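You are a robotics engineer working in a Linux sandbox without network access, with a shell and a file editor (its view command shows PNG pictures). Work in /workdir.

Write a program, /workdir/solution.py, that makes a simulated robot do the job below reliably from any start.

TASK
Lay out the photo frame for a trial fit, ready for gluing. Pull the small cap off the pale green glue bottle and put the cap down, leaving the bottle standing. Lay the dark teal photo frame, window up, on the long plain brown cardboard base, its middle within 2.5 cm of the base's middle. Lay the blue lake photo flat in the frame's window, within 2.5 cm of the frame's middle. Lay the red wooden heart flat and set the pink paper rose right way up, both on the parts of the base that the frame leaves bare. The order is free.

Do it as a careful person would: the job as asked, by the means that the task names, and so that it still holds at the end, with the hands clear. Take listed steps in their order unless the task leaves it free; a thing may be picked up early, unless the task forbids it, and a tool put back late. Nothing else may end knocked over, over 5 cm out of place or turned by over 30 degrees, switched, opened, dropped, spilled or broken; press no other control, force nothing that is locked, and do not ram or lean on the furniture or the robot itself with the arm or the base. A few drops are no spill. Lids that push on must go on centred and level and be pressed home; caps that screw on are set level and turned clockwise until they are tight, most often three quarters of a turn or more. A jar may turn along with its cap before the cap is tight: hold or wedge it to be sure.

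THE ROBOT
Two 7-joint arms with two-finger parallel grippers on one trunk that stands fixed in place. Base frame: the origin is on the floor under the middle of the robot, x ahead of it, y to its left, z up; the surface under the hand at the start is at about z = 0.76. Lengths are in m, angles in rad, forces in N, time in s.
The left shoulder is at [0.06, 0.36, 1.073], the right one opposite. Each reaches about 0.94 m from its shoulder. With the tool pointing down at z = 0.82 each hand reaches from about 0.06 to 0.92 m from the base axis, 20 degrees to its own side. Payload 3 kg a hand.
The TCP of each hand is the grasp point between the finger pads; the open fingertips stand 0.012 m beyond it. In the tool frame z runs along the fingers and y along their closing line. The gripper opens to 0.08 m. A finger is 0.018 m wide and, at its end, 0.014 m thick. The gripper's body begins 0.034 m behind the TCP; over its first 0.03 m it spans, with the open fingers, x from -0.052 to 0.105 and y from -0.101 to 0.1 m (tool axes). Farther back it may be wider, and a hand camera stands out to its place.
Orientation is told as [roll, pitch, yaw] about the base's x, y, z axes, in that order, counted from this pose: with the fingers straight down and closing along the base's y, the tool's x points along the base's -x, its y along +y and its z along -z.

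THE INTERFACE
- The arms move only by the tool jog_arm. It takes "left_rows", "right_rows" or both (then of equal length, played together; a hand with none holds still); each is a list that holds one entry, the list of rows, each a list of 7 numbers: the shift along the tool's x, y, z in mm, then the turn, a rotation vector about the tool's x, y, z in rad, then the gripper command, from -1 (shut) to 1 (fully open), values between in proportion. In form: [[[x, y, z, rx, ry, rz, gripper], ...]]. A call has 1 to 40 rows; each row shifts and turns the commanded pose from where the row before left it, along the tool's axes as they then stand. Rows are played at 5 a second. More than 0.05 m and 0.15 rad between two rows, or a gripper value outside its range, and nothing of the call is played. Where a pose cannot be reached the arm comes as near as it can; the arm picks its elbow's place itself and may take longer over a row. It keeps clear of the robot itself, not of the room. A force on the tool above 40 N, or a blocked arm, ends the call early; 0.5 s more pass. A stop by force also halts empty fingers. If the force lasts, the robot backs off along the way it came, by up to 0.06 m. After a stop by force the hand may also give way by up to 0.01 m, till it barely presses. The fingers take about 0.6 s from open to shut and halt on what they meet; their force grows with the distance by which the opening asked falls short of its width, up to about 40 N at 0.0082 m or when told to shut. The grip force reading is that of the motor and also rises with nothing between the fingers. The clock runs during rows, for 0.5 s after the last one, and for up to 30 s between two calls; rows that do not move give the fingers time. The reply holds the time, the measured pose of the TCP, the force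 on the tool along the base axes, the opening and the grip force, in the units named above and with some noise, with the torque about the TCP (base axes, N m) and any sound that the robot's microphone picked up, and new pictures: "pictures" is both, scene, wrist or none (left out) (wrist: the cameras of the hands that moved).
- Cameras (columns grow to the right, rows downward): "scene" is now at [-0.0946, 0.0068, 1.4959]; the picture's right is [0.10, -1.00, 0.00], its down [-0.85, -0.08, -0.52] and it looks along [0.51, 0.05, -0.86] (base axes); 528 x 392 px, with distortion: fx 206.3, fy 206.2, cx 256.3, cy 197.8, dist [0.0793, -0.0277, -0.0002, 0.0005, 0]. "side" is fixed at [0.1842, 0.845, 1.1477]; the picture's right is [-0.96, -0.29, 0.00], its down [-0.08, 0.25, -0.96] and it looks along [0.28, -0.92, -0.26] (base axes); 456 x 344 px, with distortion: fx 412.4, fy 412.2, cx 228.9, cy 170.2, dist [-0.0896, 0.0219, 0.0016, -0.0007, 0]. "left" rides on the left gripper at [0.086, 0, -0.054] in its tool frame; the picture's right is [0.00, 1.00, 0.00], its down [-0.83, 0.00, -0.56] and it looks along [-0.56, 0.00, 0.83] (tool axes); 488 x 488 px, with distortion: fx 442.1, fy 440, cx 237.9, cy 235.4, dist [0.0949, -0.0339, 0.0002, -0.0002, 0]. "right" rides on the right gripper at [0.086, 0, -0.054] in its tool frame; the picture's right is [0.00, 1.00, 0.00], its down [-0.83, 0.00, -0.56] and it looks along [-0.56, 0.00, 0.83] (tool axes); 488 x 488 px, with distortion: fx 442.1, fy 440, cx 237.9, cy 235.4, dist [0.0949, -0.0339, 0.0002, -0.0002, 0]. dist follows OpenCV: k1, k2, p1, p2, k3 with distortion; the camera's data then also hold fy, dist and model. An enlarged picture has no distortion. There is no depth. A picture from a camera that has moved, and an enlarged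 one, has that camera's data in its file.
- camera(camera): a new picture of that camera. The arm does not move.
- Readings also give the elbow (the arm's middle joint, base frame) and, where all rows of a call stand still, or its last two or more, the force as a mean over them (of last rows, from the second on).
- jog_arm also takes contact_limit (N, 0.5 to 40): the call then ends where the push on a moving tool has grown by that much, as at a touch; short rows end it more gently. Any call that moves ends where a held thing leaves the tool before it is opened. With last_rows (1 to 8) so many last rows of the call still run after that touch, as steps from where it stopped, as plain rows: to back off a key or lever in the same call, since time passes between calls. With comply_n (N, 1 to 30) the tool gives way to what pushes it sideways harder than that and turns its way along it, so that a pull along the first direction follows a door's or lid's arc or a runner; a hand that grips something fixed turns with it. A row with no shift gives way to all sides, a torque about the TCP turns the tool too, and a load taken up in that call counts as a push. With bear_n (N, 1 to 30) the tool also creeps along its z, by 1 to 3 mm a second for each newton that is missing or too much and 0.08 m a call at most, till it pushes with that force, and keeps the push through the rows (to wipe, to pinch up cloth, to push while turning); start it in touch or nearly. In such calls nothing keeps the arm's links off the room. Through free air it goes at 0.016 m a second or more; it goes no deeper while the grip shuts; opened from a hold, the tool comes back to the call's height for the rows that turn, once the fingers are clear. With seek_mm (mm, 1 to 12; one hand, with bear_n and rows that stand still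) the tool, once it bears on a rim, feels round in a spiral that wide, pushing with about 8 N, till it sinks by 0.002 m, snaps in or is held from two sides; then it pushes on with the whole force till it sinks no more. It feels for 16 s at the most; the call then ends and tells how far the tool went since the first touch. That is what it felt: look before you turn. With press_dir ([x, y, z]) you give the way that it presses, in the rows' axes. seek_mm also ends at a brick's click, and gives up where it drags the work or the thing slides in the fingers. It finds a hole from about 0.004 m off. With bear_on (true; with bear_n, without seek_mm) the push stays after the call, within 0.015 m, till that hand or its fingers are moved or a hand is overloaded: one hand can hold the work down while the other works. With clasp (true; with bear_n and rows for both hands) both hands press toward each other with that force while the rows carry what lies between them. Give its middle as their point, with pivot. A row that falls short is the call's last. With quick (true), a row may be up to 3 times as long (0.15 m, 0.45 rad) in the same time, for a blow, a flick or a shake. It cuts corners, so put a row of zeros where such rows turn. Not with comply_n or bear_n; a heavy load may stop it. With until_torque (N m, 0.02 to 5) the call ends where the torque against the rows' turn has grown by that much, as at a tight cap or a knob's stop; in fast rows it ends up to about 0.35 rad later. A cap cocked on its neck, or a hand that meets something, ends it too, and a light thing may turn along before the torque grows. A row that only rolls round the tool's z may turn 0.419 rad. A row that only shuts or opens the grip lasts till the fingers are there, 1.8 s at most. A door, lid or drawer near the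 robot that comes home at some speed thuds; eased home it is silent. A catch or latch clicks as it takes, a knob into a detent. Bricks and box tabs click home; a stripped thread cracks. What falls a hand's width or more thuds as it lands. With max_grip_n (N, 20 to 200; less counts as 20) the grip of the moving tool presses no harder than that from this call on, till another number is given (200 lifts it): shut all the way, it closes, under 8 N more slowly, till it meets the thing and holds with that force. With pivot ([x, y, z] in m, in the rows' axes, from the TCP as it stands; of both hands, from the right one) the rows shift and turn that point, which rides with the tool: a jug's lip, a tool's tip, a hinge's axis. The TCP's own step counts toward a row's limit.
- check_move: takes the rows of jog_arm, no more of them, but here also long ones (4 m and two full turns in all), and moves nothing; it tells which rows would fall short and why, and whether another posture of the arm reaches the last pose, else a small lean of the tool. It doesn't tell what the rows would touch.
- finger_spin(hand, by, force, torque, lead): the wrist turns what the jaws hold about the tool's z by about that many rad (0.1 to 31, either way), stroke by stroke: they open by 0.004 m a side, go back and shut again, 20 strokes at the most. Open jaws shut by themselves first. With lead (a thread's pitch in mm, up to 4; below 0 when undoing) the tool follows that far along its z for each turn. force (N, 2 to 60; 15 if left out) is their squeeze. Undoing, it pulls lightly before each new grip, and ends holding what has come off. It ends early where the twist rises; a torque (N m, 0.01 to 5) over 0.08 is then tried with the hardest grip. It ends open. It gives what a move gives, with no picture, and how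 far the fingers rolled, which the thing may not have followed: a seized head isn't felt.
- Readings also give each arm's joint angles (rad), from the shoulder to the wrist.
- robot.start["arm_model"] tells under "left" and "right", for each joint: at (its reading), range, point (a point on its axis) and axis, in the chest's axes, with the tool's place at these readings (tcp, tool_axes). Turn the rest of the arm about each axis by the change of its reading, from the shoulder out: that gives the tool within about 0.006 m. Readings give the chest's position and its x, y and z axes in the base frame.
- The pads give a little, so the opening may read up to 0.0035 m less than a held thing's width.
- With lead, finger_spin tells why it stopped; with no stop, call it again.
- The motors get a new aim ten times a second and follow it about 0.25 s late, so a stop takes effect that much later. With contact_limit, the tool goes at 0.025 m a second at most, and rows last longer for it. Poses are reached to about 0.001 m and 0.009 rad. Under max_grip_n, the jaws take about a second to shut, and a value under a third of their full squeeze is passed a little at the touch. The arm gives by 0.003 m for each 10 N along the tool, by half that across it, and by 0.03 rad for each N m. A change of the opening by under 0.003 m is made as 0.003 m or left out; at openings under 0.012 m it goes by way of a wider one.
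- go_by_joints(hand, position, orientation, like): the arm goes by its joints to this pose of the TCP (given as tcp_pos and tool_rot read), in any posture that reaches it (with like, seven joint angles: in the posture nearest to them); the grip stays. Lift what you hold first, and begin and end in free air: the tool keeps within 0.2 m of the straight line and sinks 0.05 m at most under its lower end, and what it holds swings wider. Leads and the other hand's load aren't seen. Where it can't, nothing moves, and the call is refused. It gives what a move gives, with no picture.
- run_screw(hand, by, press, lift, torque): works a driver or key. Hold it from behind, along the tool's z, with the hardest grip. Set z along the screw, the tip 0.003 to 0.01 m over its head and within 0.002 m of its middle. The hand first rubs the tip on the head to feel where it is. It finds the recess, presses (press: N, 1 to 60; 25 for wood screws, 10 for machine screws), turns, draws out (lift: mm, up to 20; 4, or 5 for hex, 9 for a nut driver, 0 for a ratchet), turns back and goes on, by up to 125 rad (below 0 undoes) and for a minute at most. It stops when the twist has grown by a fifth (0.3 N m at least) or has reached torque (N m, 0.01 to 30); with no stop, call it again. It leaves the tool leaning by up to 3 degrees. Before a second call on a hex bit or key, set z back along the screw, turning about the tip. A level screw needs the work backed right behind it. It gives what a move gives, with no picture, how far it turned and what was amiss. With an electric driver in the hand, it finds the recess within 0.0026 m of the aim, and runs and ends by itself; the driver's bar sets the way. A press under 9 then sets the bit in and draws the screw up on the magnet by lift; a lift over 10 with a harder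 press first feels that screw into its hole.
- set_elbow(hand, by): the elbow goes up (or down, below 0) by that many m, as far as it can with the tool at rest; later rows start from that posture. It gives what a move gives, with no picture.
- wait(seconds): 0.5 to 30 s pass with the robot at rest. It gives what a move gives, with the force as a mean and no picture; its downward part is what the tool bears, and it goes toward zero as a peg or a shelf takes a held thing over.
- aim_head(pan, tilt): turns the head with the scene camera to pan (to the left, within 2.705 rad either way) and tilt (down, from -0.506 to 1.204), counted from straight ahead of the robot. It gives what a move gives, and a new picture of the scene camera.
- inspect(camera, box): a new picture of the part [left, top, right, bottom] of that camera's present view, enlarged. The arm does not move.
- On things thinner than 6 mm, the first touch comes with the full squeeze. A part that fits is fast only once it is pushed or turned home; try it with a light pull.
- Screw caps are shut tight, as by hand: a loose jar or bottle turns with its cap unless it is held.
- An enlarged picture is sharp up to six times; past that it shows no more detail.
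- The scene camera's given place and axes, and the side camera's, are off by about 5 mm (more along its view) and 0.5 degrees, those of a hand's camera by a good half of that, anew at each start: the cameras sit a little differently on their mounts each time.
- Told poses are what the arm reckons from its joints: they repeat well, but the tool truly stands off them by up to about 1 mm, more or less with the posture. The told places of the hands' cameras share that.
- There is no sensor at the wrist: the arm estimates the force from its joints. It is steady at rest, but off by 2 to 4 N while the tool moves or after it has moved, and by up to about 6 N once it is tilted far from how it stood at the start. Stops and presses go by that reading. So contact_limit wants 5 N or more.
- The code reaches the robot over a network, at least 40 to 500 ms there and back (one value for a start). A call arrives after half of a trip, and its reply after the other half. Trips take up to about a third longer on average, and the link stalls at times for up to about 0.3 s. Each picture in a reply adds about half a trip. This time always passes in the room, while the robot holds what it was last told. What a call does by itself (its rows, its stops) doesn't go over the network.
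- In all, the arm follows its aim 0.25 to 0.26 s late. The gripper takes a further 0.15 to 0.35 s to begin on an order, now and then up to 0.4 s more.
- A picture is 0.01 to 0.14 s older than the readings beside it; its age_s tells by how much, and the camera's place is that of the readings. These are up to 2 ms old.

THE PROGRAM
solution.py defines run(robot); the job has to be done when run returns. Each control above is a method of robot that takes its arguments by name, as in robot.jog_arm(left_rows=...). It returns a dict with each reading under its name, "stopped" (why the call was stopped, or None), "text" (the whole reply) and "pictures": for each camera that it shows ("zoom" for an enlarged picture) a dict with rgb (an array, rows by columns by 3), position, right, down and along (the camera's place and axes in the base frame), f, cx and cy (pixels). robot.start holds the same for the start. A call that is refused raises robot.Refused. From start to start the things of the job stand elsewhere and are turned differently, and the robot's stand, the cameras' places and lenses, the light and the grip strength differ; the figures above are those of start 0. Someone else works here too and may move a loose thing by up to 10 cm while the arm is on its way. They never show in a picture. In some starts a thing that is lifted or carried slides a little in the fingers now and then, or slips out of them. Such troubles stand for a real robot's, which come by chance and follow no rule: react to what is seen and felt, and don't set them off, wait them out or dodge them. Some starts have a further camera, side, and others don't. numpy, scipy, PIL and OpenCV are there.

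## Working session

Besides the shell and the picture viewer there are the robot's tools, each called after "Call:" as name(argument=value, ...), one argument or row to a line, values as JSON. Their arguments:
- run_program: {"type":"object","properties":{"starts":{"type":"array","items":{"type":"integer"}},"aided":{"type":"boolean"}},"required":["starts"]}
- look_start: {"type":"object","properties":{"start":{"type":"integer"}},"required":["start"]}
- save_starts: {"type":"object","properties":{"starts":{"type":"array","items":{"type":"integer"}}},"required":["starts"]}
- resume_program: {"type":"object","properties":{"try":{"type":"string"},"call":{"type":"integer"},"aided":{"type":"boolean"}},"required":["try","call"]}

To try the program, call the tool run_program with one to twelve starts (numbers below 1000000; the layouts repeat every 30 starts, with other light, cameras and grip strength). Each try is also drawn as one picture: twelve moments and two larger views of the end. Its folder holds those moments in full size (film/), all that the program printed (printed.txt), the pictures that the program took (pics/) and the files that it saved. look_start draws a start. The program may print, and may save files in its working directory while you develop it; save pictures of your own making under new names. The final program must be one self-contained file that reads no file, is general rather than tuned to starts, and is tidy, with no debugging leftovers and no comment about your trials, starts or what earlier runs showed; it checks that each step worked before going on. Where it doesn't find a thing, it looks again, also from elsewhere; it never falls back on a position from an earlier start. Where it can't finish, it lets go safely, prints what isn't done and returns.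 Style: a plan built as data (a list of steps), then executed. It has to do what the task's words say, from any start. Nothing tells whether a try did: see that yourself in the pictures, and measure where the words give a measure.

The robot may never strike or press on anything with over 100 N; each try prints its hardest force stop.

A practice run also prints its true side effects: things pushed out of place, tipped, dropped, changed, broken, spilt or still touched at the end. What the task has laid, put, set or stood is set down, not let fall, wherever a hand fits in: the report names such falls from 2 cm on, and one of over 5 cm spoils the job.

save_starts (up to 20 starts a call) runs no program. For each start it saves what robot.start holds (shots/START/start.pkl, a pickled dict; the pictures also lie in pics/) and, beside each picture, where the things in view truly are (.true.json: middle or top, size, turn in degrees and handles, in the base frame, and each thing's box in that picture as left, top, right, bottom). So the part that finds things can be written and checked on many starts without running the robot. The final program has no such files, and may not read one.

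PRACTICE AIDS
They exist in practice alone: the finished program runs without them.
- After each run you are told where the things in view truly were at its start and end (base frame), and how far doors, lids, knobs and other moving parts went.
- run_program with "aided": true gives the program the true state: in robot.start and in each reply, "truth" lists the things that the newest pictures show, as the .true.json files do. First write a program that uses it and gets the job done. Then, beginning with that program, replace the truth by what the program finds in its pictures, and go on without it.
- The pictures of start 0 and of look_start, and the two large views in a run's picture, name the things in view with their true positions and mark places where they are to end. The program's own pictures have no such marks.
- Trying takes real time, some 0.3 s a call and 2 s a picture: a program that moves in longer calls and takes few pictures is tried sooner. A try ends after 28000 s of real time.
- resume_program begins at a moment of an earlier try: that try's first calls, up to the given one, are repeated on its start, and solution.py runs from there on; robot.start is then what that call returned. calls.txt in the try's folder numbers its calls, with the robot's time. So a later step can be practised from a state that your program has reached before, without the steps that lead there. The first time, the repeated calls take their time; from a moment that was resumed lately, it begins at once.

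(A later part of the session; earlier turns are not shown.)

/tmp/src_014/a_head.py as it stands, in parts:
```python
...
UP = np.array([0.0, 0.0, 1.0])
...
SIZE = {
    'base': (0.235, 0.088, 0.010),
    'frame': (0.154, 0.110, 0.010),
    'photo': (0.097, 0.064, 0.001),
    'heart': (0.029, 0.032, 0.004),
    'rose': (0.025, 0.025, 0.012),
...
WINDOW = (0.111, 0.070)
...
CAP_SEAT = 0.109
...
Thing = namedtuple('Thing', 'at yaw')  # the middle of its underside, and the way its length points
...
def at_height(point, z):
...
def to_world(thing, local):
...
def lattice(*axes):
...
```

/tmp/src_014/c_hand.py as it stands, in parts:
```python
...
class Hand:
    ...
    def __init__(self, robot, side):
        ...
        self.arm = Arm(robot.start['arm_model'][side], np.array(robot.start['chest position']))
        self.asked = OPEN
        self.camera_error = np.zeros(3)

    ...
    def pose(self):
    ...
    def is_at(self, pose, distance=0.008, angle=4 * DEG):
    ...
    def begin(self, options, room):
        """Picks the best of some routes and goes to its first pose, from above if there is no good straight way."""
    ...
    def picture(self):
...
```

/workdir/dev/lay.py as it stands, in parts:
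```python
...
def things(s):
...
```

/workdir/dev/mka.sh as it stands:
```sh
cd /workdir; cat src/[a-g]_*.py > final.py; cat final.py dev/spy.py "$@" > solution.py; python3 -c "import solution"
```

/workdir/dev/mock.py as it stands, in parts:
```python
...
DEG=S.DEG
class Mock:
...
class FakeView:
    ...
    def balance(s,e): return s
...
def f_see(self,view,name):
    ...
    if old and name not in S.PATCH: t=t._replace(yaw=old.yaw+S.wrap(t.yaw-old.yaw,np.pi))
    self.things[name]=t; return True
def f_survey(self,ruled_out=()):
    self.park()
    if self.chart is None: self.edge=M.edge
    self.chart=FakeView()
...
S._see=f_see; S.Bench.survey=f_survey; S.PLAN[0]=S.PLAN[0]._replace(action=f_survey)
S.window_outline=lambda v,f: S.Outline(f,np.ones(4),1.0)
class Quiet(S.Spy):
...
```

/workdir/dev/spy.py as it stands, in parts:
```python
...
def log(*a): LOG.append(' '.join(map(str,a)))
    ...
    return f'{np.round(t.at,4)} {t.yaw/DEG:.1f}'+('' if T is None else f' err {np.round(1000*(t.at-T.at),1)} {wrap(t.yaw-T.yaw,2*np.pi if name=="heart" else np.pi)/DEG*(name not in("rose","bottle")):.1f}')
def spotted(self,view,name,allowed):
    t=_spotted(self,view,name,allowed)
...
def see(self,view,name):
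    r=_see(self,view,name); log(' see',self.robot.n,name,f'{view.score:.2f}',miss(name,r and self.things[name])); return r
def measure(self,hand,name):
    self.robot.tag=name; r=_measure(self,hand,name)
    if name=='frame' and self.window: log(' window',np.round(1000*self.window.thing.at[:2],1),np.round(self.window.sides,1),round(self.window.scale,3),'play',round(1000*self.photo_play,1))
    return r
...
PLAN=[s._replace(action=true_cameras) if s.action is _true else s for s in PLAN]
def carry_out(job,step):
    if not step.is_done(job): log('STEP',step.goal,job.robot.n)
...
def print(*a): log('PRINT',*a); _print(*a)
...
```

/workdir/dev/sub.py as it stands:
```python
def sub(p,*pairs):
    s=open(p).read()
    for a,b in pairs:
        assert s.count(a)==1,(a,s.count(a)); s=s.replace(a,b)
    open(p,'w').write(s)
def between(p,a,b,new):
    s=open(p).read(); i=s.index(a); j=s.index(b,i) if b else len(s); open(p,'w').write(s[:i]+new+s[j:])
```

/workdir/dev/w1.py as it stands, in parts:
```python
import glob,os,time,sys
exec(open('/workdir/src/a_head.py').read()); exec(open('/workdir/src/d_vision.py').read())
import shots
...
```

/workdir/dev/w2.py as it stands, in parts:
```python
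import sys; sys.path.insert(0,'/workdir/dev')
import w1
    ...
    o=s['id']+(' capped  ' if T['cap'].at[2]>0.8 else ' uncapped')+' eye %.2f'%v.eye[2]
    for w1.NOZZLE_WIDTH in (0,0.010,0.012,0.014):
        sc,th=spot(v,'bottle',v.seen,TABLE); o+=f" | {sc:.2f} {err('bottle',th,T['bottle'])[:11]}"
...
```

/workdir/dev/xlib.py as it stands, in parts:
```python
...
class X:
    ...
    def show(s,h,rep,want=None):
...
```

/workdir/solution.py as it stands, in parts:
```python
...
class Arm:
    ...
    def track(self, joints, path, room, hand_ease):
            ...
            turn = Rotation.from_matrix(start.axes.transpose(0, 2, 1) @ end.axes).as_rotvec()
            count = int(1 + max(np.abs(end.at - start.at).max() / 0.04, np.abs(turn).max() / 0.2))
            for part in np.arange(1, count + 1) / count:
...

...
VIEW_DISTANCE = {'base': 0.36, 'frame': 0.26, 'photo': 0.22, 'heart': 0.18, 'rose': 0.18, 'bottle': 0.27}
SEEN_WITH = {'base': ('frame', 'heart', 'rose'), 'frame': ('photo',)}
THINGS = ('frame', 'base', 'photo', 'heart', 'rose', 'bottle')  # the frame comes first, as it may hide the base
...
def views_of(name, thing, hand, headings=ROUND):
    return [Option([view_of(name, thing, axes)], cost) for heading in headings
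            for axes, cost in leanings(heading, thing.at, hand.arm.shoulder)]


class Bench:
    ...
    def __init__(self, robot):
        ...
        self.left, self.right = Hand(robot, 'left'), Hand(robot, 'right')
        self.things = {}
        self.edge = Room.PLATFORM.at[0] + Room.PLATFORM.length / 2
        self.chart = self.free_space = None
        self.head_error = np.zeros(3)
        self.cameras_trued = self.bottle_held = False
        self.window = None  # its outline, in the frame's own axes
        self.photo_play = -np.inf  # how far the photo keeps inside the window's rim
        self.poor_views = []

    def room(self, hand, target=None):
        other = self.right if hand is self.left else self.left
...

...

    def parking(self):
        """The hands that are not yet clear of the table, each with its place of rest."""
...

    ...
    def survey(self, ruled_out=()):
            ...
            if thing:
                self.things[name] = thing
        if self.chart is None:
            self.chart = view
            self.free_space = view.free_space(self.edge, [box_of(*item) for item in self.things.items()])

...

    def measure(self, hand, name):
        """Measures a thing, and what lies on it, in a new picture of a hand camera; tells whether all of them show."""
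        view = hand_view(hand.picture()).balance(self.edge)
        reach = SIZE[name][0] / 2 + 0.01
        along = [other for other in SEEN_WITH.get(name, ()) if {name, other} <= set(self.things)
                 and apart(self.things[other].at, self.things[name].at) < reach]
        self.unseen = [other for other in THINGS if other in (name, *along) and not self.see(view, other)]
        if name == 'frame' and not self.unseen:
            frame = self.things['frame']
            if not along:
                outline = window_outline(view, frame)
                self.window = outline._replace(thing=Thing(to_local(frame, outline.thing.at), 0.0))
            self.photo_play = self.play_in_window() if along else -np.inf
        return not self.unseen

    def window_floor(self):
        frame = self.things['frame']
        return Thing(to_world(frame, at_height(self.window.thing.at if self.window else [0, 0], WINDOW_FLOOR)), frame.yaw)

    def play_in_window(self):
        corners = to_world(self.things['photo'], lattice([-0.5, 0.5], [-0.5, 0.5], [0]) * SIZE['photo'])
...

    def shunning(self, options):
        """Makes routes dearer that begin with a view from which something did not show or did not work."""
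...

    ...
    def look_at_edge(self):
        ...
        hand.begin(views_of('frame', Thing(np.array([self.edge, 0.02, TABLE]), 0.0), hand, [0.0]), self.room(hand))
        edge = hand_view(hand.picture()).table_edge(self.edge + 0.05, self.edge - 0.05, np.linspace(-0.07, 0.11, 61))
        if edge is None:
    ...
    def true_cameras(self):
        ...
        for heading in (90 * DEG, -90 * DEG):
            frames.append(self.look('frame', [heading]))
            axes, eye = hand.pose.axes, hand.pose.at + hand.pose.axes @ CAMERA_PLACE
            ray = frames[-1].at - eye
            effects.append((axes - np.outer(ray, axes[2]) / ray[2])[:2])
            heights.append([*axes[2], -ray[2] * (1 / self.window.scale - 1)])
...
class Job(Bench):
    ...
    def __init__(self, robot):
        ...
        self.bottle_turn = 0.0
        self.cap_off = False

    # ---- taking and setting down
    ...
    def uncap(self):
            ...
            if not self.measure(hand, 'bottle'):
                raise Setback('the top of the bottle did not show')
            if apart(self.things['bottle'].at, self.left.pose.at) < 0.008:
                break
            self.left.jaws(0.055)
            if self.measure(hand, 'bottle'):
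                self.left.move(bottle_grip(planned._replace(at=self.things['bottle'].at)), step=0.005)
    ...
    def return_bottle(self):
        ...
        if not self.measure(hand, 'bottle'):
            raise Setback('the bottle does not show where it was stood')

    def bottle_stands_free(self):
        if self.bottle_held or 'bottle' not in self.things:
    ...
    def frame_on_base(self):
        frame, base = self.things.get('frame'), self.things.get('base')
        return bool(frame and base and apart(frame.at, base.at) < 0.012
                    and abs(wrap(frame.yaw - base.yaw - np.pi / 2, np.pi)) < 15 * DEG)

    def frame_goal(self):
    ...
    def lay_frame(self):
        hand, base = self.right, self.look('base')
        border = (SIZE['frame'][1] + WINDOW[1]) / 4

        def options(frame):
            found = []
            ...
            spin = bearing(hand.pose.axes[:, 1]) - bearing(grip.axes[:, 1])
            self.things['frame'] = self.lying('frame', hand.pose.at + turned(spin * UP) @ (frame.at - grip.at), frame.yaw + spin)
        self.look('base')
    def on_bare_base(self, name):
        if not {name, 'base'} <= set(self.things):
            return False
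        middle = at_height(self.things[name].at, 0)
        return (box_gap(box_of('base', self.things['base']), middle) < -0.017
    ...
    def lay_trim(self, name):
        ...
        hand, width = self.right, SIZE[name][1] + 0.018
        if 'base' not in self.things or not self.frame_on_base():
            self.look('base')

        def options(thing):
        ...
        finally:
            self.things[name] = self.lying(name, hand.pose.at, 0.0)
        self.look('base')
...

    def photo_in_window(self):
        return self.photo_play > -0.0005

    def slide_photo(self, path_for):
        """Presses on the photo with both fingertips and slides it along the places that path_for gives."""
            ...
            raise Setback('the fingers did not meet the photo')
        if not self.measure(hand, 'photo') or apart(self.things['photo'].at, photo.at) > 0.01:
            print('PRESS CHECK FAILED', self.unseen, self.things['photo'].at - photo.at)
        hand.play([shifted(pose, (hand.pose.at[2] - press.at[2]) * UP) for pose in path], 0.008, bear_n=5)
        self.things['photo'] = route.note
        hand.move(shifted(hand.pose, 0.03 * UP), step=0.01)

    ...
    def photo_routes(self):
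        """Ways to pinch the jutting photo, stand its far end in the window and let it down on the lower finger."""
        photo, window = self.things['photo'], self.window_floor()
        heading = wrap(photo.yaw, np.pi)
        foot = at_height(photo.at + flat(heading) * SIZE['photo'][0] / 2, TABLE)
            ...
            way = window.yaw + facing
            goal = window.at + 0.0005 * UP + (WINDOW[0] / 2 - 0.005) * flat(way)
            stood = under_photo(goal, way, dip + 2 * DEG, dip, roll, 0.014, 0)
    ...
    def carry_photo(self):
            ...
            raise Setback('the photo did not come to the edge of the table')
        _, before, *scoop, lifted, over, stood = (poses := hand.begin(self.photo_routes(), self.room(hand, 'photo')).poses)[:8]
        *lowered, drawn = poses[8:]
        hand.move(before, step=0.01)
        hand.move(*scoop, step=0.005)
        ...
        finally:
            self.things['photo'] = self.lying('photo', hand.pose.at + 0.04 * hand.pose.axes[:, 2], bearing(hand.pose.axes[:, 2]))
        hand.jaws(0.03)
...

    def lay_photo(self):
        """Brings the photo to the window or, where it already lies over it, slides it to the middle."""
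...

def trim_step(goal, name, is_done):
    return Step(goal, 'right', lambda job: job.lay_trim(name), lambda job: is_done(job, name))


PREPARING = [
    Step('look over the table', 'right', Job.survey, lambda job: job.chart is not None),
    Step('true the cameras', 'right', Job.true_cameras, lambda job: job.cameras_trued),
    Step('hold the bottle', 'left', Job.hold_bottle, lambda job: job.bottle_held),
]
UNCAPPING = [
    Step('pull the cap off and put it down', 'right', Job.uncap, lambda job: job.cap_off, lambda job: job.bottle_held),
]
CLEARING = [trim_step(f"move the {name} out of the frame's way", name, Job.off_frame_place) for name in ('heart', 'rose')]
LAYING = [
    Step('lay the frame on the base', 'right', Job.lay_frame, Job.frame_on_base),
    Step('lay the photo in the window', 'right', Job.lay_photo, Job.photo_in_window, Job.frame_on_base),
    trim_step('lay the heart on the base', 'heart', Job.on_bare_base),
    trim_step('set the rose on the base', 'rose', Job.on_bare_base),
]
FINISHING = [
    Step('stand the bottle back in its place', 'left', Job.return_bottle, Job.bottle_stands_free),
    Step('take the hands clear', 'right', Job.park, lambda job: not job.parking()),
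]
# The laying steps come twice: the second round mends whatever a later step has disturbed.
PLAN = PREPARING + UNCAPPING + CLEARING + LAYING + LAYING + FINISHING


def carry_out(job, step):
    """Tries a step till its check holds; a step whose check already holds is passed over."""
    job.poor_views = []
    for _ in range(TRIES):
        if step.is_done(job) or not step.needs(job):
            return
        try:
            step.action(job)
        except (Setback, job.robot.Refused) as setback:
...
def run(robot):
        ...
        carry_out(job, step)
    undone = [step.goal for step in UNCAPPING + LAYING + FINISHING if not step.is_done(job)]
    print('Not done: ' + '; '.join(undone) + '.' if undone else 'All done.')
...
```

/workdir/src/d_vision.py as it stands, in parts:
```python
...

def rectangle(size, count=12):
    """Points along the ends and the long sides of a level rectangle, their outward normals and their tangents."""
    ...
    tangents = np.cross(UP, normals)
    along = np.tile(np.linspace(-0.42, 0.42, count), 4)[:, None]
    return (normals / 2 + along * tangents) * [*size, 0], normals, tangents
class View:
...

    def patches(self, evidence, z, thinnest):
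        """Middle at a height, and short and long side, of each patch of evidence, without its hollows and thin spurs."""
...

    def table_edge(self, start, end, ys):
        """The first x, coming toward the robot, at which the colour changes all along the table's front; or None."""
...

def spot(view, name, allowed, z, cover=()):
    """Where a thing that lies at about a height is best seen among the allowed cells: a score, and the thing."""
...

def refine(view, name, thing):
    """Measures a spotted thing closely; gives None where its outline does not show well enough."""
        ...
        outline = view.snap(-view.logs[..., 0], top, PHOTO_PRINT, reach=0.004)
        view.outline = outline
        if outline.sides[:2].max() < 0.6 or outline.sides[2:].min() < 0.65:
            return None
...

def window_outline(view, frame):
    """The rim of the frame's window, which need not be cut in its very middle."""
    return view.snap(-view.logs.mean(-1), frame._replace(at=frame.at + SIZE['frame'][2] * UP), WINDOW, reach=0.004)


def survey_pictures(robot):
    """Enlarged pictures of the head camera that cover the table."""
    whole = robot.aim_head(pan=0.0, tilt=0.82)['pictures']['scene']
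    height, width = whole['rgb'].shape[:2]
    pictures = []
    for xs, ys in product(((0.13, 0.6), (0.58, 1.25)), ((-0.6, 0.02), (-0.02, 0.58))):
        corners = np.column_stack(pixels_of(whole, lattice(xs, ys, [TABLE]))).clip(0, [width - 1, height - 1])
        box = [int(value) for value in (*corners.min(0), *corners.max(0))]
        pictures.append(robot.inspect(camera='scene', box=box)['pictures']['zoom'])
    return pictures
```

```bash
cd /workdir && cat > /tmp/ed.py <<'EOF'
import sys; sys.path.insert(0,'/workdir/dev')
from sub import *
V='/workdir/src/d_vision.py'
between(V,'    def patches(self','    def table_edge','''    def patches(self, evidence, z, thinnest=0.0):
        """Middle at a height, and short and long side, of each patch of evidence, without its hollows and thin spurs."""
        solid = (smooth(evidence, 0.0015 / self.step) > 0.5).astype(np.uint8)
        brush = cv2.getStructuringElement(cv2.MORPH_ELLIPSE, (int(thinnest * self.scale(z) / self.step) | 1,) * 2)
        for contour in cv2.findContours(cv2.morphologyEx(solid, cv2.MORPH_OPEN, brush), cv2.RETR_EXTERNAL, cv2.CHAIN_APPROX_SIMPLE)[0]:
            hull = cv2.convexHull(contour)
            moments = cv2.moments(hull)
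            if moments['m00'] > 6:
                sides = (np.sort(cv2.minAreaRect(hull)[1]) + 1) * self.step / self.scale(z)
                yield self.place(np.array([moments['m01'], moments['m10']]) / moments['m00'], z), sides

''')
between(V,'def spot(view','def refine','''def nozzle_shows(view, bottle):
    """Whether the top of the bottle is purple, as it is without the cap."""
    nozzle = bottle.at + lattice([-0.001, 0.001], [-0.001, 0.001], [CAP_SEAT + 0.003, CAP_SEAT + 0.007])
    return view.sample(view.like('bottle'), nozzle, 0).mean() > 0.25


def spot_patch(view, name, allowed, z):
    """Finds a small thing by the size of its patch of colour."""
    found = [(0.0, None)]
    height = COLLAR_HEIGHT if name == 'bottle' else SIZE[name][2] / 2
    for spur in (0, NOZZLE_WIDTH) if name == 'bottle' else (0,):
        for middle, sides in view.patches(view.like(name) * allowed, z + height, spur):
            score, thing = np.prod(np.minimum(sides / PATCH[name], PATCH[name] / sides)), Thing(at_height(middle, z), 0.0)
            around = middle + lattice(*[np.linspace(-0.008, 0.008, 7)] * 2, [0])
            if name == 'rose':
                score *= np.percentile(view.sample(view.tint[..., 0], around, 0), 70) < 0.55  # paler than the heart
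            elif name == 'bottle' and score > LEAST_SCORE[name]:
                score *= nozzle_shows(view, thing) == bool(spur)
                score *= ramp(view.sample(view.like('glue'), around - 0.025 * UP, 0).mean(), 0.05, 0.25)
            found.append((score, thing))
    return max(found, key=lambda item: item[0])


def spot(view, name, allowed, z, cover=()):
    """Where a thing that lies at about a height is best seen among the allowed cells: a score, and the thing."""
    if name in PATCH:
        return spot_patch(view, name, allowed, z)
    known = view.seen
    for box in cover:
        known = known & ~view.covered(box, 0.002)
    size = PHOTO_PRINT if name == 'photo' else SIZE[name][:2]
    rate, fineness = (margined, 38) if name == 'photo' and view.step < 0.0015 else (filled, 18)
    layers = [view.like(name) * known, known, view.logs[..., 0]]
    score, middle, yaw = view.best_rectangle(layers, allowed, size, z + SIZE[name][2], rate, fineness)
    return score, Thing(at_height(middle, z), yaw)


''')
between(V,'def window_outline','def survey_pictures','''def window_outline(view, frame):
    """The rim of the frame's window, which need not be cut in its very middle; None while something lies there."""
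    top = frame._replace(at=frame.at + SIZE['frame'][2] * UP)
    inside = to_world(top, lattice(*[np.linspace(-0.5, 0.5, 15)] * 2, [0]) * [*WINDOW, 0])
    if view.sample(view.like('frame'), inside, 0).mean() < 0.8:
        return None
    return view.snap(-view.logs.mean(-1), top, WINDOW, reach=0.004)


def rim_is_bare(view, rim):
    """Whether a dark line shows all round just inside the window's rim, so that the photo's white margin rests on it nowhere."""
    line = to_world(rim, rectangle(np.array(WINDOW) - 0.0012, count=60, part=0.98)[0])
    return np.sort(view.sample(view.tint[..., 2], line, 0))[-3] < -0.5


''')
sub(V,("def rectangle(size, count=12):","def rectangle(size, count=12, part=0.84):"),("np.linspace(-0.42, 0.42, count)","np.linspace(-part / 2, part / 2, count)"),
("        view.outline = outline\n",""))
EOF
python3 /tmp/ed.py; cd dev; sed -i 's/(0,0.010,0.012,0.014)/(0.012,)/' w2.py;  python3 w2.py | awk '!(/uncapped/ && /014\/(2|3) / && $2>150)' | cut -c1-150
```

```text
012/1    12 l capped   eye 0.96 | 0.83   0.0  -0.5 purple 0.00
012/1    20 r capped   eye 1.03 | 0.76   4.0  -0.6 purple 0.00
012/17   12 l capped   eye 0.96 | 0.81  -4.1  -3.1 purple 0.00
012/17   22 r capped   eye 1.03 | 0.78   1.0  -2.4 purple 0.00
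012/19   12 l capped   eye 0.96 | 0.81  -0.3  -1.0 purple 0.00
012/19   21 r capped   eye 1.03 | 0.71   1.3   2.1 purple 0.00
012/22   13 l capped   eye 0.96 | 0.88  -3.5   5.1 purple 0.00
012/22   21 r capped   eye 1.03 | 0.71  -0.3  -0.5 purple 0.00
012/23   14 l capped   eye 0.96 | 0.71   5.5  -2.3 purple 0.00
012/23   23 r capped   eye 1.03 | 0.75  -1.9   0.7 purple 0.00
012/4    14 l capped   eye 0.96 | 0.80   0.7   1.7 purple 0.00
012/4    21 r capped   eye 1.03 | 0.76   0.8   0.2 purple 0.00
014/12    7 z capped   eye 1.51 | 0.56   0.0  -3.5 purple 0.00
014/12   14 l capped   eye 1.06 | 0.77  -4.1   3.5 purple 0.00
014/12   16 l capped   eye 0.93 | 0.74  -5.1   4.9 purple 0.00
014/12   18 l capped   eye 0.92 | 0.87  -4.3   4.0 purple 0.00
014/12   26 r capped   eye 1.02 | 0.76  -0.4  -1.3 purple 0.00
014/12  116 l uncapped eye 0.93 | 0.65  -3.1   3.1 purple 1.00
014/2     7 z capped   eye 1.51 | 0.82  -6.5   2.8 purple 0.00
014/2    16 l capped   eye 1.06 | 0.81   1.5   0.0 purple 0.00
014/2    18 l capped   eye 0.93 | 0.66   3.1  -2.0 purple 0.00
014/2    20 l capped   eye 0.92 | 0.75   2.5  -1.3 purple 0.00
014/2    27 r capped   eye 1.03 | 0.76   2.7  -1.2 purple 0.00
014/2   102 z uncapped eye 1.51 | 0.84  -0.1  -1.0 purple 1.00
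014/2   115 z uncapped eye 1.51 | 0.88  -0.1  -0.8 purple 1.00
014/2   129 z uncapped eye 1.51 | 0.88   0.9   0.2 purple 1.00
014/3     7 z capped   eye 1.51 | 0.68 -12.1   0.4 purple 0.00
014/3    14 l capped   eye 1.06 | 0.81  -0.6   1.9 purple 0.00
014/3    16 l capped   eye 0.93 | 0.73  -0.5   1.8 purple 0.00
014/3    18 l capped   eye 0.93 | 0.85   0.4   1.0 purple 0.00
014/3    25 r capped   eye 1.03 | 0.76  -1.0  -1.8 purple 0.00
014/3   134 l uncapped eye 0.93 | 0.62   1.1  -0.3 purple 1.00
014/3   143 z uncapped eye 1.51 | 0.79   3.8  -3.1 purple 0.99
014/3   145 l uncapped eye 1.06 | 0.97   0.4   0.3 purple 1.00
014/3   147 l uncapped eye 0.93 | 0.62   1.1  -0.2 purple 1.00
014/5     7 z capped   eye 1.51 | 0.73 -18.5   1.0 purple 0.00
014/5    16 l capped   eye 1.06 | 0.79  -1.6   2.2 purple 0.00
014/5    18 l capped   eye 0.93 | 0.71  -1.5   1.1 purple 0.00
014/5    20 l capped   eye 0.92 | 0.82  -1.1   0.9 purple 0.00
014/5    28 r capped   eye 1.03 | 0.76  -0.0  -0.7 purple 0.00
014/5   114 l uncapped eye 0.93 | 0.60   0.2  -1.1 purple 1.00
014/6     7 z capped   eye 1.51 | 0.82   5.2   5.0 purple 0.00
014/6    20 l capped   eye 1.06 | 0.82   1.2  -1.4 purple 0.00
014/6    22 l capped   eye 0.93 | 0.71   2.9  -2.2 purple 0.00
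014/6    24 l capped   eye 0.92 | 0.79   4.0  -2.9 purple 0.00
014/6    33 r capped   eye 1.03 | 0.76   1.5  -1.4 purple 0.00
014/6   148 l uncapped eye 0.93 | 0.58   5.6  -3.5 purple 1.00
014/8     7 z capped   eye 1.51 | 0.67 -15.2  -0.6 purple 0.00
014/8    16 l capped   eye 1.06 | 0.77  -3.8   0.7 purple 0.00
014/8    18 l capped   eye 0.93 | 0.80  -4.4   3.5 purple 0.00
014/8    20 l capped   eye 0.92 | 0.96  -1.8   0.5 purple 0.00
014/8    27 r capped   eye 1.03 | 0.76  -0.2  -1.2 purple 0.00
014/8   109 l uncapped eye 0.93 | 0.66  -2.8   1.7 purple 1.00
```

```bash
cd /workdir && cat > /tmp/ed.py <<'EOF'
import sys; sys.path.insert(0,'/workdir/dev')
from sub import *
B,E,F,G=('/workdir/src/'+n+'.py' for n in('b_arm','e_job','f_work','g_plan'))
sub(B,('''            count = int(1 + max(np.abs(end.at''','''            least[np.linalg.norm(turn, axis=1) > 170 * DEG] = 0  # a half turn might go either way round
            count = int(1 + max(np.abs(end.at'''))
sub(E,("'frame': ('photo',)}","'frame': ('photo',), 'photo': ('frame',)}"),
('''        self.things = {}
''','''        self.things = {}
        self.presumed = set()  # things that were handled and have not been seen since
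        self.view, self.unseen = None, []  # a hand camera's latest chart, and what was missed in it
'''),
('''        self.photo_play = -np.inf  # how far the photo keeps inside the window's rim
''','''        self.photo_seated = False
'''),
('''    def room(self, hand''','''    def known(self, *names):
        return all(name in self.things and name not in self.presumed for name in names)

    def presume(self, name, place, yaw):
        self.things[name] = self.lying(name, place, yaw)
        self.presumed.add(name)

    def room(self, hand'''),
('''        self.park()
''','''        for hand in (self.right,) if self.bottle_held else (self.right, self.left):
            self.park(hand)
'''),
('''            self.things[name] = thing
        return bool(thing)''','''            self.things[name] = thing
            self.presumed.discard(name)
        return bool(thing)'''),
("        edge = hand_view(hand.picture()).table_edge","        edge = hand_view(hand.picture()).table_edge"),
('''            frames.append(self.look('frame', [heading]))
''','''            frames.append(self.look('frame', [heading]))
            if self.window is None:
                raise Setback("the frame's window did not show")
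'''))
between(E,'    def parking(self)','    def spotted','''    def park(self, hand):
        if not hand.is_at(hand.rest):
            hand.begin([Option([hand.rest])], self.room(hand))

''')
between(E,'    def measure(self','    def shunning','''    def measure(self, hand, name):
        """Measures a thing, and what lies on or under it, in a new picture of a hand camera; tells whether all of them show."""
        view = self.view = hand_view(hand.picture()).balance(self.edge)
        names = [name] + [other for other in SEEN_WITH.get(name, ()) if {name, other} <= set(self.things)
                          and apart(self.things[other].at, self.things[name].at) < max(SIZE[name] + SIZE[other]) / 2 + 0.01]
        self.unseen = [other for other in THINGS if other in names and not self.see(view, other)]
        outline = name == 'frame' and not self.unseen and window_outline(view, self.things['frame'])
        if outline:
            self.window = outline._replace(thing=Thing(to_local(self.things['frame'], outline.thing.at), 0.0))
        if name in ('frame', 'photo'):
            self.photo_seated = (len(names) == 2 and not self.unseen and apart(self.things['photo'].at, self.window_at(0).at) < 0.012
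                                 and rim_is_bare(view, self.window_at(SIZE['frame'][2])))
        return not self.unseen

    def window_at(self, height):
        """The middle of the window at a height over the frame's underside."""
        frame = self.things['frame']
        return Thing(to_world(frame, at_height(self.window.thing.at if self.window else [0, 0], height)), frame.yaw)

''')
sub('/workdir/src/c_hand.py',('''        self.asked = OPEN
''','''        self.rest = Pose(np.array([0.42, 0.45 if side == 'left' else -0.45, 1.15]), TOOL_AT_REST)
        self.asked = OPEN
'''))
sub(F,("        self.cap_off = False\n","        self.cap_off = self.reviewed = False\n"),
('''                raise Setback('the top of the bottle did not show')
''','''                raise Setback('the top of the bottle did not show')
            if nozzle_shows(self.view, self.things['bottle']):
                self.cap_off = True
                return
'''),
('''            raise Setback('the bottle does not show where it was stood')
''','''            raise Setback('the bottle does not show where it was stood')
        self.cap_off = nozzle_shows(self.view, self.things['bottle'])
'''),
('''        frame, base = self.things.get('frame'), self.things.get('base')
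        return bool(frame and base and apart(frame.at, base.at) < 0.012
                    and abs(wrap(frame.yaw - base.yaw - np.pi / 2, np.pi)) < 15 * DEG)
''','''        frame, base = self.things.get('frame'), self.things.get('base')
        return (self.known('frame', 'base') and apart(frame.at, base.at) < 0.012
                and abs(wrap(frame.yaw - base.yaw - np.pi / 2, np.pi)) < 15 * DEG)
'''),
('''        hand, base = self.right, self.look('base')
        border''','''        hand, base = self.right, self.look('base')
        if self.frame_on_base():
            return
        border'''),
("        self.photo_play = -np.inf\n","        self.photo_seated = False\n"),
("            self.things['frame'] = self.lying('frame', hand.pose.at + turned(spin * UP) @ (frame.at - grip.at), frame.yaw + spin)",
 "            self.presume('frame', hand.pose.at + turned(spin * UP) @ (frame.at - grip.at), frame.yaw + spin)"),
('''        if not {name, 'base'} <= set(self.things):
            return False
''','''        if not self.known(name, 'base'):
            return False
'''),
('''        if 'base' not in self.things or not self.frame_on_base():
            self.look('base')
''','''        if not (self.known(name) and self.frame_on_base()):
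            self.look('base')
        if self.on_bare_base(name):
            return
'''),
("            self.things[name] = self.lying(name, hand.pose.at, 0.0)","            self.presume(name, hand.pose.at, 0.0)"),
('''    def photo_in_window(self):
        return self.photo_play > -0.0005

''',''),
('''        if not self.measure(hand, 'photo') or apart(self.things['photo'].at, photo.at) > 0.01:
            print('PRESS CHECK FAILED', self.unseen, self.things['photo'].at - photo.at)
''','''        if photo.at[2] == TABLE and not refine(hand_view(hand.picture()), 'photo', photo):
            raise Setback('the photo is no longer where it was seen')
'''),
('''        self.things['photo'] = route.note
''','''        self.presume('photo', *route.note)
'''),
("self.things['photo'], self.window_floor()\n        heading","self.things['photo'], self.window_at(WINDOW_FLOOR)\n        heading"),
("(WINDOW[0] / 2 - 0.005) * flat(way)","(WINDOW[0] / 2 - 0.007) * flat(way)"),
('''        _, before, *scoop, lifted, over, stood = (poses := hand.begin(self.photo_routes(), self.room(hand, 'photo')).poses)[:8]
        *lowered, drawn = poses[8:]
''','''        poses = hand.begin(self.photo_routes(), self.room(hand, 'photo')).poses
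        (_, before, *scoop, lifted, over, stood), (*lowered, drawn) = poses[:8], poses[8:]
'''),
("            self.things['photo'] = self.lying('photo', hand.pose.at + 0.04 * hand.pose.axes[:, 2], bearing(hand.pose.axes[:, 2]))",
 "            self.presume('photo', hand.pose.at + 0.04 * hand.pose.axes[:, 2], bearing(hand.pose.axes[:, 2]))"))
between(F,'    def lay_photo(self)',None,'''    def way_to_window(self, photo):
        window = self.window_at(0)
        return [Thing(at_height(window.at, photo.at[2]), photo.yaw + wrap(window.yaw - photo.yaw, np.pi))]

    def look_at_window(self):
        self.look('frame', self.things['frame'].yaw + np.array([0, 180, -25, 25, 155, 205]) * DEG)

    def lay_photo(self):
        """Brings the photo to the window or, where it already lies on the frame, slides it to the middle."""
        photo = self.things['photo'] if self.known('photo') else self.look('photo')
        if self.photo_seated:
            return
        if photo.at[2] > self.things['frame'].at[2]:
            self.slide_photo(self.way_to_window)
        else:
            self.carry_photo()
        self.look_at_window()

    def review(self):
        """Looks once more at the finished work."""
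        self.look('base')
        self.find('frame')
        self.look_at_window()
        self.reviewed = True


''')
sub(E,('''    return [Option([view_of(name, thing, axes)], cost) for heading in headings
            for axes''','''    """Views of a thing along some headings; the first of them are slightly preferred."""
    return [Option([view_of(name, thing, axes)], cost + 0.15 * (headings is not ROUND and rank > 1)) for rank, heading in enumerate(headings)
            for axes'''))
sub(E,('''    """Views of a thing along some headings; the first of them are slightly preferred."""
    return [Option([view_of(name, thing, axes)], cost + 0.15 * (headings is not ROUND and rank > 1)) for rank, heading in enumerate(headings)
            for axes''','''    return [Option([view_of(name, thing, axes)], cost) for heading in headings
            for axes'''))
sub(F,("np.array([0, 180, -25, 25, 155, 205])","np.array([-15, 0, 15, 165, 180, 195])"))
between(G,'def trim_step','def carry_out','''def trim_step(goal, name, is_done):
    return Step(goal, 'right', lambda job: job.lay_trim(name), lambda job: is_done(job, name))


def parking_step(side):
    return Step(f'take the {side} hand clear', side, lambda job: job.park(getattr(job, side)),
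                lambda job: getattr(job, side).is_at(getattr(job, side).rest))


PREPARING = [
    Step('look over the table', 'right', Job.survey, lambda job: job.chart is not None),
    Step('true the cameras', 'right', Job.true_cameras, lambda job: job.cameras_trued),
    Step('hold the bottle', 'left', Job.hold_bottle, lambda job: job.bottle_held),
]
UNCAPPING = [
    Step('pull the cap off and put it down', 'right', Job.uncap, lambda job: job.cap_off, lambda job: job.bottle_held),
]
CLEARING = [trim_step(f"move the {name} out of the frame's way", name, Job.off_frame_place) for name in ('heart', 'rose')]
LAYING = [
    Step('lay the frame on the base', 'right', Job.lay_frame, Job.frame_on_base),
    Step('lay the photo in the window', 'right', Job.lay_photo, lambda job: job.photo_seated, Job.frame_on_base),
    trim_step('lay the heart on the base', 'heart', Job.on_bare_base),
    trim_step('set the rose on the base', 'rose', Job.on_bare_base),
]
TIDYING = [
    parking_step('right'),
    Step('stand the bottle back in its place', 'left', Job.return_bottle, Job.bottle_stands_free),
    parking_step('left'),
]
REVIEWING = [Step('look over the finished work', 'right', Job.review, lambda job: job.reviewed)]
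# The second round of laying mends whatever the review finds amiss.
PLAN = PREPARING + UNCAPPING + CLEARING + LAYING + TIDYING + REVIEWING + LAYING + TIDYING


''')
sub(G,("UNCAPPING + LAYING + FINISHING if","UNCAPPING + LAYING + TIDYING if"))
sub('/workdir/dev/spy.py',("""    if name=='frame' and self.window: log(' window',np.round(1000*self.window.thing.at[:2],1),np.round(self.window.sides,1),round(self.window.scale,3),'play',round(1000*self.photo_play,1))""",
"""    if name in('frame','photo') and self.window: log(' window',np.round(1000*self.window.thing.at[:2],1),np.round(self.window.sides,1),round(self.window.scale,3),'seated',self.photo_seated)"""))
sub('/workdir/dev/mock.py',("    self.things[name]=t; return True","    self.things[name]=t; self.presumed.discard(name); return True"),
("    self.park()\n","    self.park(self.right); self.bottle_held or self.park(self.left)\n"),
("S.window_outline=","S.rim_is_bare=lambda v,r: True; S.refine=lambda v,n,t: t; S.nozzle_shows=lambda v,b: 'cap' in M.T\nS.window_outline="))
EOF
python3 /tmp/ed.py && sh dev/mka.sh && cd dev && python3 mock.py ../solution.py "[0,35,50]"; python3 mock.py ../solution.py "[35]" v | sed -n '/STEP lay the photo/,$p' | head -40
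```

```text
0 sim 238s calls 121 pics 23 swings 6 lim 0.19 cpu 7s 
35 sim 324s calls 183 pics 54 swings 4 lim 0.30 cpu 14s ['Trying to lay the photo in the window: no clear way for the right arm.', 'Trying to lay the photo in the window: no clear way for the right arm.', 'Trying to lay the photo in the window: no clear way for the right arm.', 'Trying to lay the photo in the window: no clear way for the right arm.', 'Trying to lay the photo in the window: no clear way for the right arm.', 'Trying to lay the photo in the window: no clear way for the right arm.', 'Trying to lay the photo in the window: no clear way for the right arm.', 'Trying to lay the photo in the window: no clear way for the right arm.', 'Trying to lay the photo in the window: no clear way for the right arm.', 'Trying to lay the photo in the window: no clear way for the right arm.', 'Trying to lay the photo in the window: no clear way for the right arm.', 'Trying to lay the photo in the window: no clear way for the right arm.', 'Not done: lay the photo in the window.']
50 sim 274s calls 137 pics 28 swings 5 lim 0.19 cpu 7s ['Trying to lay the photo in the window: no clear way for the right arm.', 'Trying to lay the photo in the window: no clear way for the right arm.', 'Trying to lay the photo in the window: no clear way for the right arm.', 'Trying to lay the photo in the window: no clear way for the right arm.', 'Trying to lay the photo in the window: no clear way for the right arm.', 'Trying to lay the photo in the window: no clear way for the right arm.']
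STEP lay the photo in the window 0
  go_by_joints right 103.4 [0.4803, 0.02, 0.97] [ 1.79  0.38 -1.11  2.1   0.43  0.91 -2.7 ] 
  jog_arm right 104.8 [0.4802, 0.02, 0.926] [ 1.71  0.46 -1.01  2.12  0.53  0.84 -2.77] 
 edge 0.42 -> 0.422
  jog_arm right 106.0 [0.4802, 0.02, 0.97] [ 1.79  0.38 -1.11  2.1   0.43  0.91 -2.7 ] 
  jog_arm right 109.0 [0.8103, -0.0587, 0.8934] [ 0.82  1.1  -0.75  1.09  0.72  0.98 -3.15] 
 see 0 photo 1.00 [ 0.8  -0.06  0.76] 7.0 err [0. 0. 0.] 0.0
 window [0. 0.] [1. 1. 1. 1.] 1.0 seated False
  jog_arm right 111.2 [0.8053, -0.0594, 0.7866] [ 0.79  1.26 -0.68  1.06  0.77  0.84 -3.16] 
  jog_arm right 114.4 [0.8052, -0.0594, 0.7725] [ 0.78  1.29 -0.68  1.04  0.77  0.83 -3.16] force
  jog_arm right 115.6 [0.8052, -0.0594, 0.7755] [ 0.79  1.28 -0.68  1.05  0.77  0.83 -3.16] 
  jog_arm right 116.8 [0.8052, -0.0594, 0.7733] [ 0.78  1.29 -0.68  1.04  0.77  0.83 -3.16] force
  jog_arm right 125.6 [0.5296, 0.0271, 0.7733] [ 1.47  0.85 -0.71  2.01  0.89  0.45 -2.97] 
  jog_arm right 128.6 [0.4439, 0.02, 0.7733] [ 1.65  0.73 -0.71  2.24  0.93  0.33 -2.93] 
  jog_arm right 130.2 [0.4439, 0.02, 0.8033] [ 1.72  0.68 -0.8   2.27  0.87  0.38 -2.89] 
  jog_arm right 133.4 [0.8136, -0.2255, 0.936] [ 0.69  1.08 -0.95  1.08  0.83  1.34 -2.23] 
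 see 0 frame 1.00 [ 0.7835 -0.1733  0.77  ] -99.6 err [0. 0. 0.] 0.0
 window [0. 0.] [1. 1. 1. 1.] 1.0 seated False
  jog_arm right 136.4 [0.4712, 0.0012, 0.8884] [ 1.8   0.58 -1.09  2.18  0.74  0.81 -2.4 ] 
 see 0 photo 1.00 [0.4386 0.02   0.76  ] -0.0 err [0. 0. 0.] 0.0
 window [0. 0.] [1. 1. 1. 1.] 1.0 seated False
  jog_arm right 137.8 [0.4712, 0.0012, 0.97] [ 1.98  0.46 -1.32  2.16  0.56  0.94 -2.29] 
Trying to lay the photo in the window: no clear way for the right arm.
  jog_arm right 139.4 [0.4822, 0.02, 0.9259] [ 1.74  0.49 -1.05  2.11  0.58  0.86 -2.8 ] 
 edge 0.422 -> 0.422
  jog_arm right 142.6 [0.7835, -0.2336, 0.936] [ 0.84  1.04 -1.06  1.3   0.9   1.29 -1.8 ] 
 see 0 frame 1.00 [ 0.7835 -0.1733  0.77  ] -99.6 err [0. 0. 0.] 0.0
 window [0. 0.] [1. 1. 1. 1.] 1.0 seated False
  jog_arm right 145.4 [0.4575, -0.0126, 0.8884] [ 1.93  0.65 -1.22  2.24  0.85  0.85 -1.95] 
 see 0 photo 1.00 [0.4386 0.02   0.76  ] -0.0 err [0. 0. 0.] 0.0
 window [0. 0.] [1. 1. 1. 1.] 1.0 seated False
  jog_arm right 146.8 [0.4575, -0.0126, 0.97] [ 2.12  0.56 -1.47  2.22  0.69  0.98 -1.86] 
Trying to lay the photo in the window: no clear way for the right arm.
  jog_arm right 149.2 [0.4822, 0.02, 0.926] [ 1.76  0.5  -1.07  2.11  0.59  0.86 -2.81] 
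 edge 0.422 -> 0.422
  jog_arm right 152.4 [0.7835, -0.2336, 0.9359] [ 0.84  1.04 -1.07  1.3   0.9   1.3  -1.8 ] 
 see 0 frame 1.00 [ 0.7835 -0.1733  0.77  ] -99.6 err [0. 0. 0.] 0.0
 window [0. 0.] [1. 1. 1. 1.] 1.0 seated False
  jog_arm right 155.2 [0.4575, -0.0126, 0.8884] [ 1.93  0.66 -1.23  2.24  0.86  0.86 -1.96] 
 see 0 photo 1.00 [0.4386 0.02   0.76  ] -0.0 err [0. 0. 0.] 0.0
```

```bash
cd /workdir/dev && cat > /tmp/dbg.py <<'EOF'
import sys
sys.argv=['mock','/workdir/solution.py','[]']
exec(open('/workdir/dev/mock.py').read())
class Stop(BaseException): pass
orig=S.Job.photo_routes
def pr(self):
    opts=orig(self); hand=self.right; arm=hand.arm; room=self.room(hand,'photo')
    sys.stdout=sys.__stdout__
    print({k:(np.round(v.at,3),round(v.yaw/DEG)) for k,v in self.things.items()})
    for o in opts:
        poses=[S.raised(o.poses[0],0.97),*o.poses]
        rows,J,ease=arm.swings(hand.joints,S.Pose(poses[0].at[None],poses[0].axes[None]),room)
        best=None
        for j,e in zip(J,ease):
            if e<=0: continue
            q=j[None]; es=[]
            for a,b in zip(poses,poses[1:]):
                q,l=arm.track(q,[S.Pose(a.at[None],a.axes[None]),S.Pose(b.at[None],b.axes[None])],room,room.work_ease); es.append(l[0])
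            if best is None or min(es)>min(best[0]): best=(es,q[0])
        print(round(o.cost,2),'swing ok',(ease>0).sum(),best and (np.round(best[0],1).tolist(),np.round(best[1],2)))
    raise Stop
S.Job.photo_routes=pr
for s in (35,50):
    M=m=Mock(s)
    try:
        with contextlib.redirect_stdout(io.StringIO()): S.run(m)
    except Stop: pass
EOF
python3 /tmp/dbg.py
```

```text
{'frame': (array([ 0.783, -0.173,  0.77 ]), -100), 'base': (array([ 0.783, -0.173,  0.76 ]), -10), 'photo': (array([0.439, 0.02 , 0.76 ]), 0), 'heart': (array([ 0.831, -0.379,  0.76 ]), 27), 'rose': (array([ 0.538, -0.293,  0.76 ]), 243), 'bottle': (array([0.5 , 0.3 , 0.76]), 153), 'cap': (array([0.551, 0.239, 0.76 ]), 0)}
0.0 swing ok 8 ([1.0, 1.0, 1.0, 1.0, 1.0, 1.0, -32.3, -27.1, -32.3, -18.4, -22.6, -5.6, -24.2], array([ 0.39,  1.44,  0.14,  0.39, -0.54,  1.61,  0.65]))
0.14 swing ok 8 ([1.0, 1.0, 1.0, 1.0, 1.0, 1.0, -3.8, -15.5, -5.2, -15.6, -5.8, -15.2, -13.3], array([ 0.58,  1.24, -0.37,  0.8 , -0.04,  1.39,  0.58]))
0.28 swing ok 8 ([1.0, 1.0, 1.0, 1.0, 1.0, 1.0, 0.9, 1.0, 0.9, 0.5, -4.4, -5.4, -22.2], array([ 0.5 ,  1.37, -0.29,  0.54, -0.11,  1.52,  0.59]))
0.0 swing ok 8 ([-0.7, 0.0, 0.6, -0.4, -1.7, -0.8, 0.2, 0.1, 0.2, 0.3, 0.3, 0.4, 0.3], array([ 0.9 ,  1.42, -1.27,  1.45,  1.84,  1.48, -3.56]))
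0.14 swing ok 8 ([-0.7, 0.0, 0.6, -0.4, -1.7, -0.8, 0.4, 0.4, 0.3, 0.3, 0.3, 0.4, 0.3], array([ 0.85,  1.29, -1.13,  1.44,  1.69,  1.36, -3.58]))
0.28 swing ok 8 ([-0.7, 0.0, 0.6, -0.4, -1.7, -0.8, 0.8, 0.7, 0.6, 0.5, 0.4, 0.4, 0.3], array([ 0.77,  1.17, -0.96,  1.44,  1.53,  1.24, -3.58]))
0.0 swing ok 5 ([1.0, 1.0, 1.0, 1.0, 1.0, 1.0, -32.7, -26.5, -31.6, -18.1, -22.4, -5.5, -22.6], array([ 0.42,  1.44, -0.03,  0.39, -0.37,  1.6 , -2.52]))
0.14 swing ok 5 ([1.0, 1.0, 1.0, 1.0, 1.0, 1.0, -3.9, -15.8, -5.3, -15.7, -5.9, -15.2, -13.3], array([ 0.58,  1.24, -0.38,  0.8 , -0.03,  1.39, -2.57]))
0.28 swing ok 5 ([1.0, 1.0, 1.0, 1.0, 1.0, 1.0, 0.9, 1.0, 0.9, 0.5, -4.7, -5.4, -22.5], array([ 0.51,  1.37, -0.31,  0.54, -0.1 ,  1.52, -2.56]))
0.0 swing ok 5 ([-0.9, -0.0, 0.1, -0.4, -1.6, -0.8, 0.6, 1.0, 1.0, 1.0, 1.0, 1.0, 1.0], array([ 0.87,  1.34, -1.18,  1.44,  1.74,  1.4 , -0.43]))
0.14 swing ok 5 ([-0.9, -0.0, 0.1, -0.4, -1.6, -0.8, 0.7, 1.0, 1.0, 1.0, 1.0, 1.0, 1.0], array([ 0.8 ,  1.22, -1.03,  1.44,  1.59,  1.29, -0.44]))
0.28 swing ok 5 ([-0.9, -0.0, 0.1, -0.4, -1.6, -0.8, 0.7, 1.0, 1.0, 1.0, 1.0, 1.0, 1.0], array([ 0.71,  1.1 , -0.85,  1.44,  1.43,  1.17, -0.43]))
{'frame': (array([ 0.671, -0.064,  0.77 ]), 8), 'base': (array([ 0.67 , -0.064,  0.76 ]), 98), 'photo': (array([0.439, 0.14 , 0.76 ]), 0), 'heart': (array([ 0.683, -0.149,  0.77 ]), 163), 'rose': (array([0.658, 0.021, 0.77 ]), -56), 'bottle': (array([0.875, 0.112, 0.76 ]), 59), 'cap': (array([0.551, 0.259, 0.76 ]), 0)}
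0.0 swing ok 8 ([1.0, 1.0, 1.0, 1.0, 1.0, 1.0, 1.0, 1.0, 1.0, 1.0, 1.0, 1.0, 1.0], array([ 0.07,  0.66,  0.34,  1.99, -1.48,  0.27, -0.02]))
0.14 swing ok 8 ([1.0, 1.0, 1.0, 1.0, 1.0, 1.0, 1.0, 1.0, 1.0, 1.0, 1.0, 1.0, 1.0], array([ 0.01,  0.67,  0.4 ,  1.99, -1.51,  0.3 , -0.01]))
0.28 swing ok 8 ([1.0, 1.0, 1.0, 1.0, 1.0, 1.0, 1.0, 1.0, 1.0, 1.0, 1.0, 1.0, 1.0], array([ 0.02,  0.67,  0.39,  1.99, -1.51,  0.3 , -0.01]))
0.0 swing ok 8 ([1.0, 1.0, 1.0, 1.0, 1.0, 1.0, -86.8, -62.1, -48.8, -40.0, -19.8, -3.0, -28.6], array([ 0.35,  1.4 ,  0.18,  0.43, -0.05,  1.79,  1.85]))
0.14 swing ok 8 ([1.0, 1.0, 1.0, 1.0, 1.0, 1.0, -8.6, -15.9, -8.1, -19.1, -6.7, -11.5, -17.2], array([0.39, 1.56, 0.1 , 0.12, 0.02, 1.93, 1.84]))
0.28 swing ok 8 ([1.0, 1.0, 1.0, 1.0, 1.0, 1.0, 0.0, 1.0, 1.0, 0.9, 0.2, -3.7, -18.2], array([ 0.39,  1.52, -0.  ,  0.2 ,  0.12,  1.9 ,  1.83]))
0.0 swing ok 7 ([1.0, 1.0, 1.0, 1.0, 1.0, 1.0, 1.0, 1.0, 1.0, 1.0, 1.0, 1.0, 1.0], array([-0.19,  0.74,  0.63,  1.99, -1.62,  0.43, -3.15]))
0.14 swing ok 7 ([1.0, 1.0, 1.0, 1.0, 1.0, 1.0, 1.0, 1.0, 1.0, 1.0, 1.0, 1.0, 1.0], array([-0.23,  0.77,  0.68,  1.99, -1.64,  0.46, -3.16]))
0.28 swing ok 7 ([1.0, 1.0, 1.0, 1.0, 1.0, 1.0, 0.7, 0.8, 1.0, 1.0, 1.0, 1.0, 1.0], array([-0.24,  0.77,  0.69,  1.99, -1.65,  0.47, -3.16]))
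0.0 swing ok 7 ([1.0, 1.0, 1.0, 1.0, 1.0, 1.0, -86.8, -62.1, -48.6, -40.0, -19.7, -5.5, -20.1], array([ 0.37,  1.49,  0.18,  0.25, -0.06,  1.87, -1.29]))
0.14 swing ok 7 ([1.0, 1.0, 1.0, 1.0, 1.0, 1.0, -6.3, -16.0, -8.1, -19.0, -6.8, -11.6, -17.2], array([ 0.39,  1.56,  0.13,  0.12, -0.01,  1.93, -1.3 ]))
0.28 swing ok 7 ([1.0, 1.0, 1.0, 1.0, 1.0, 1.0, 0.0, 1.0, 1.0, 1.0, 0.2, -3.6, -20.0], array([ 0.39,  1.26,  0.01,  0.67,  0.1 ,  1.68, -1.33]))
```

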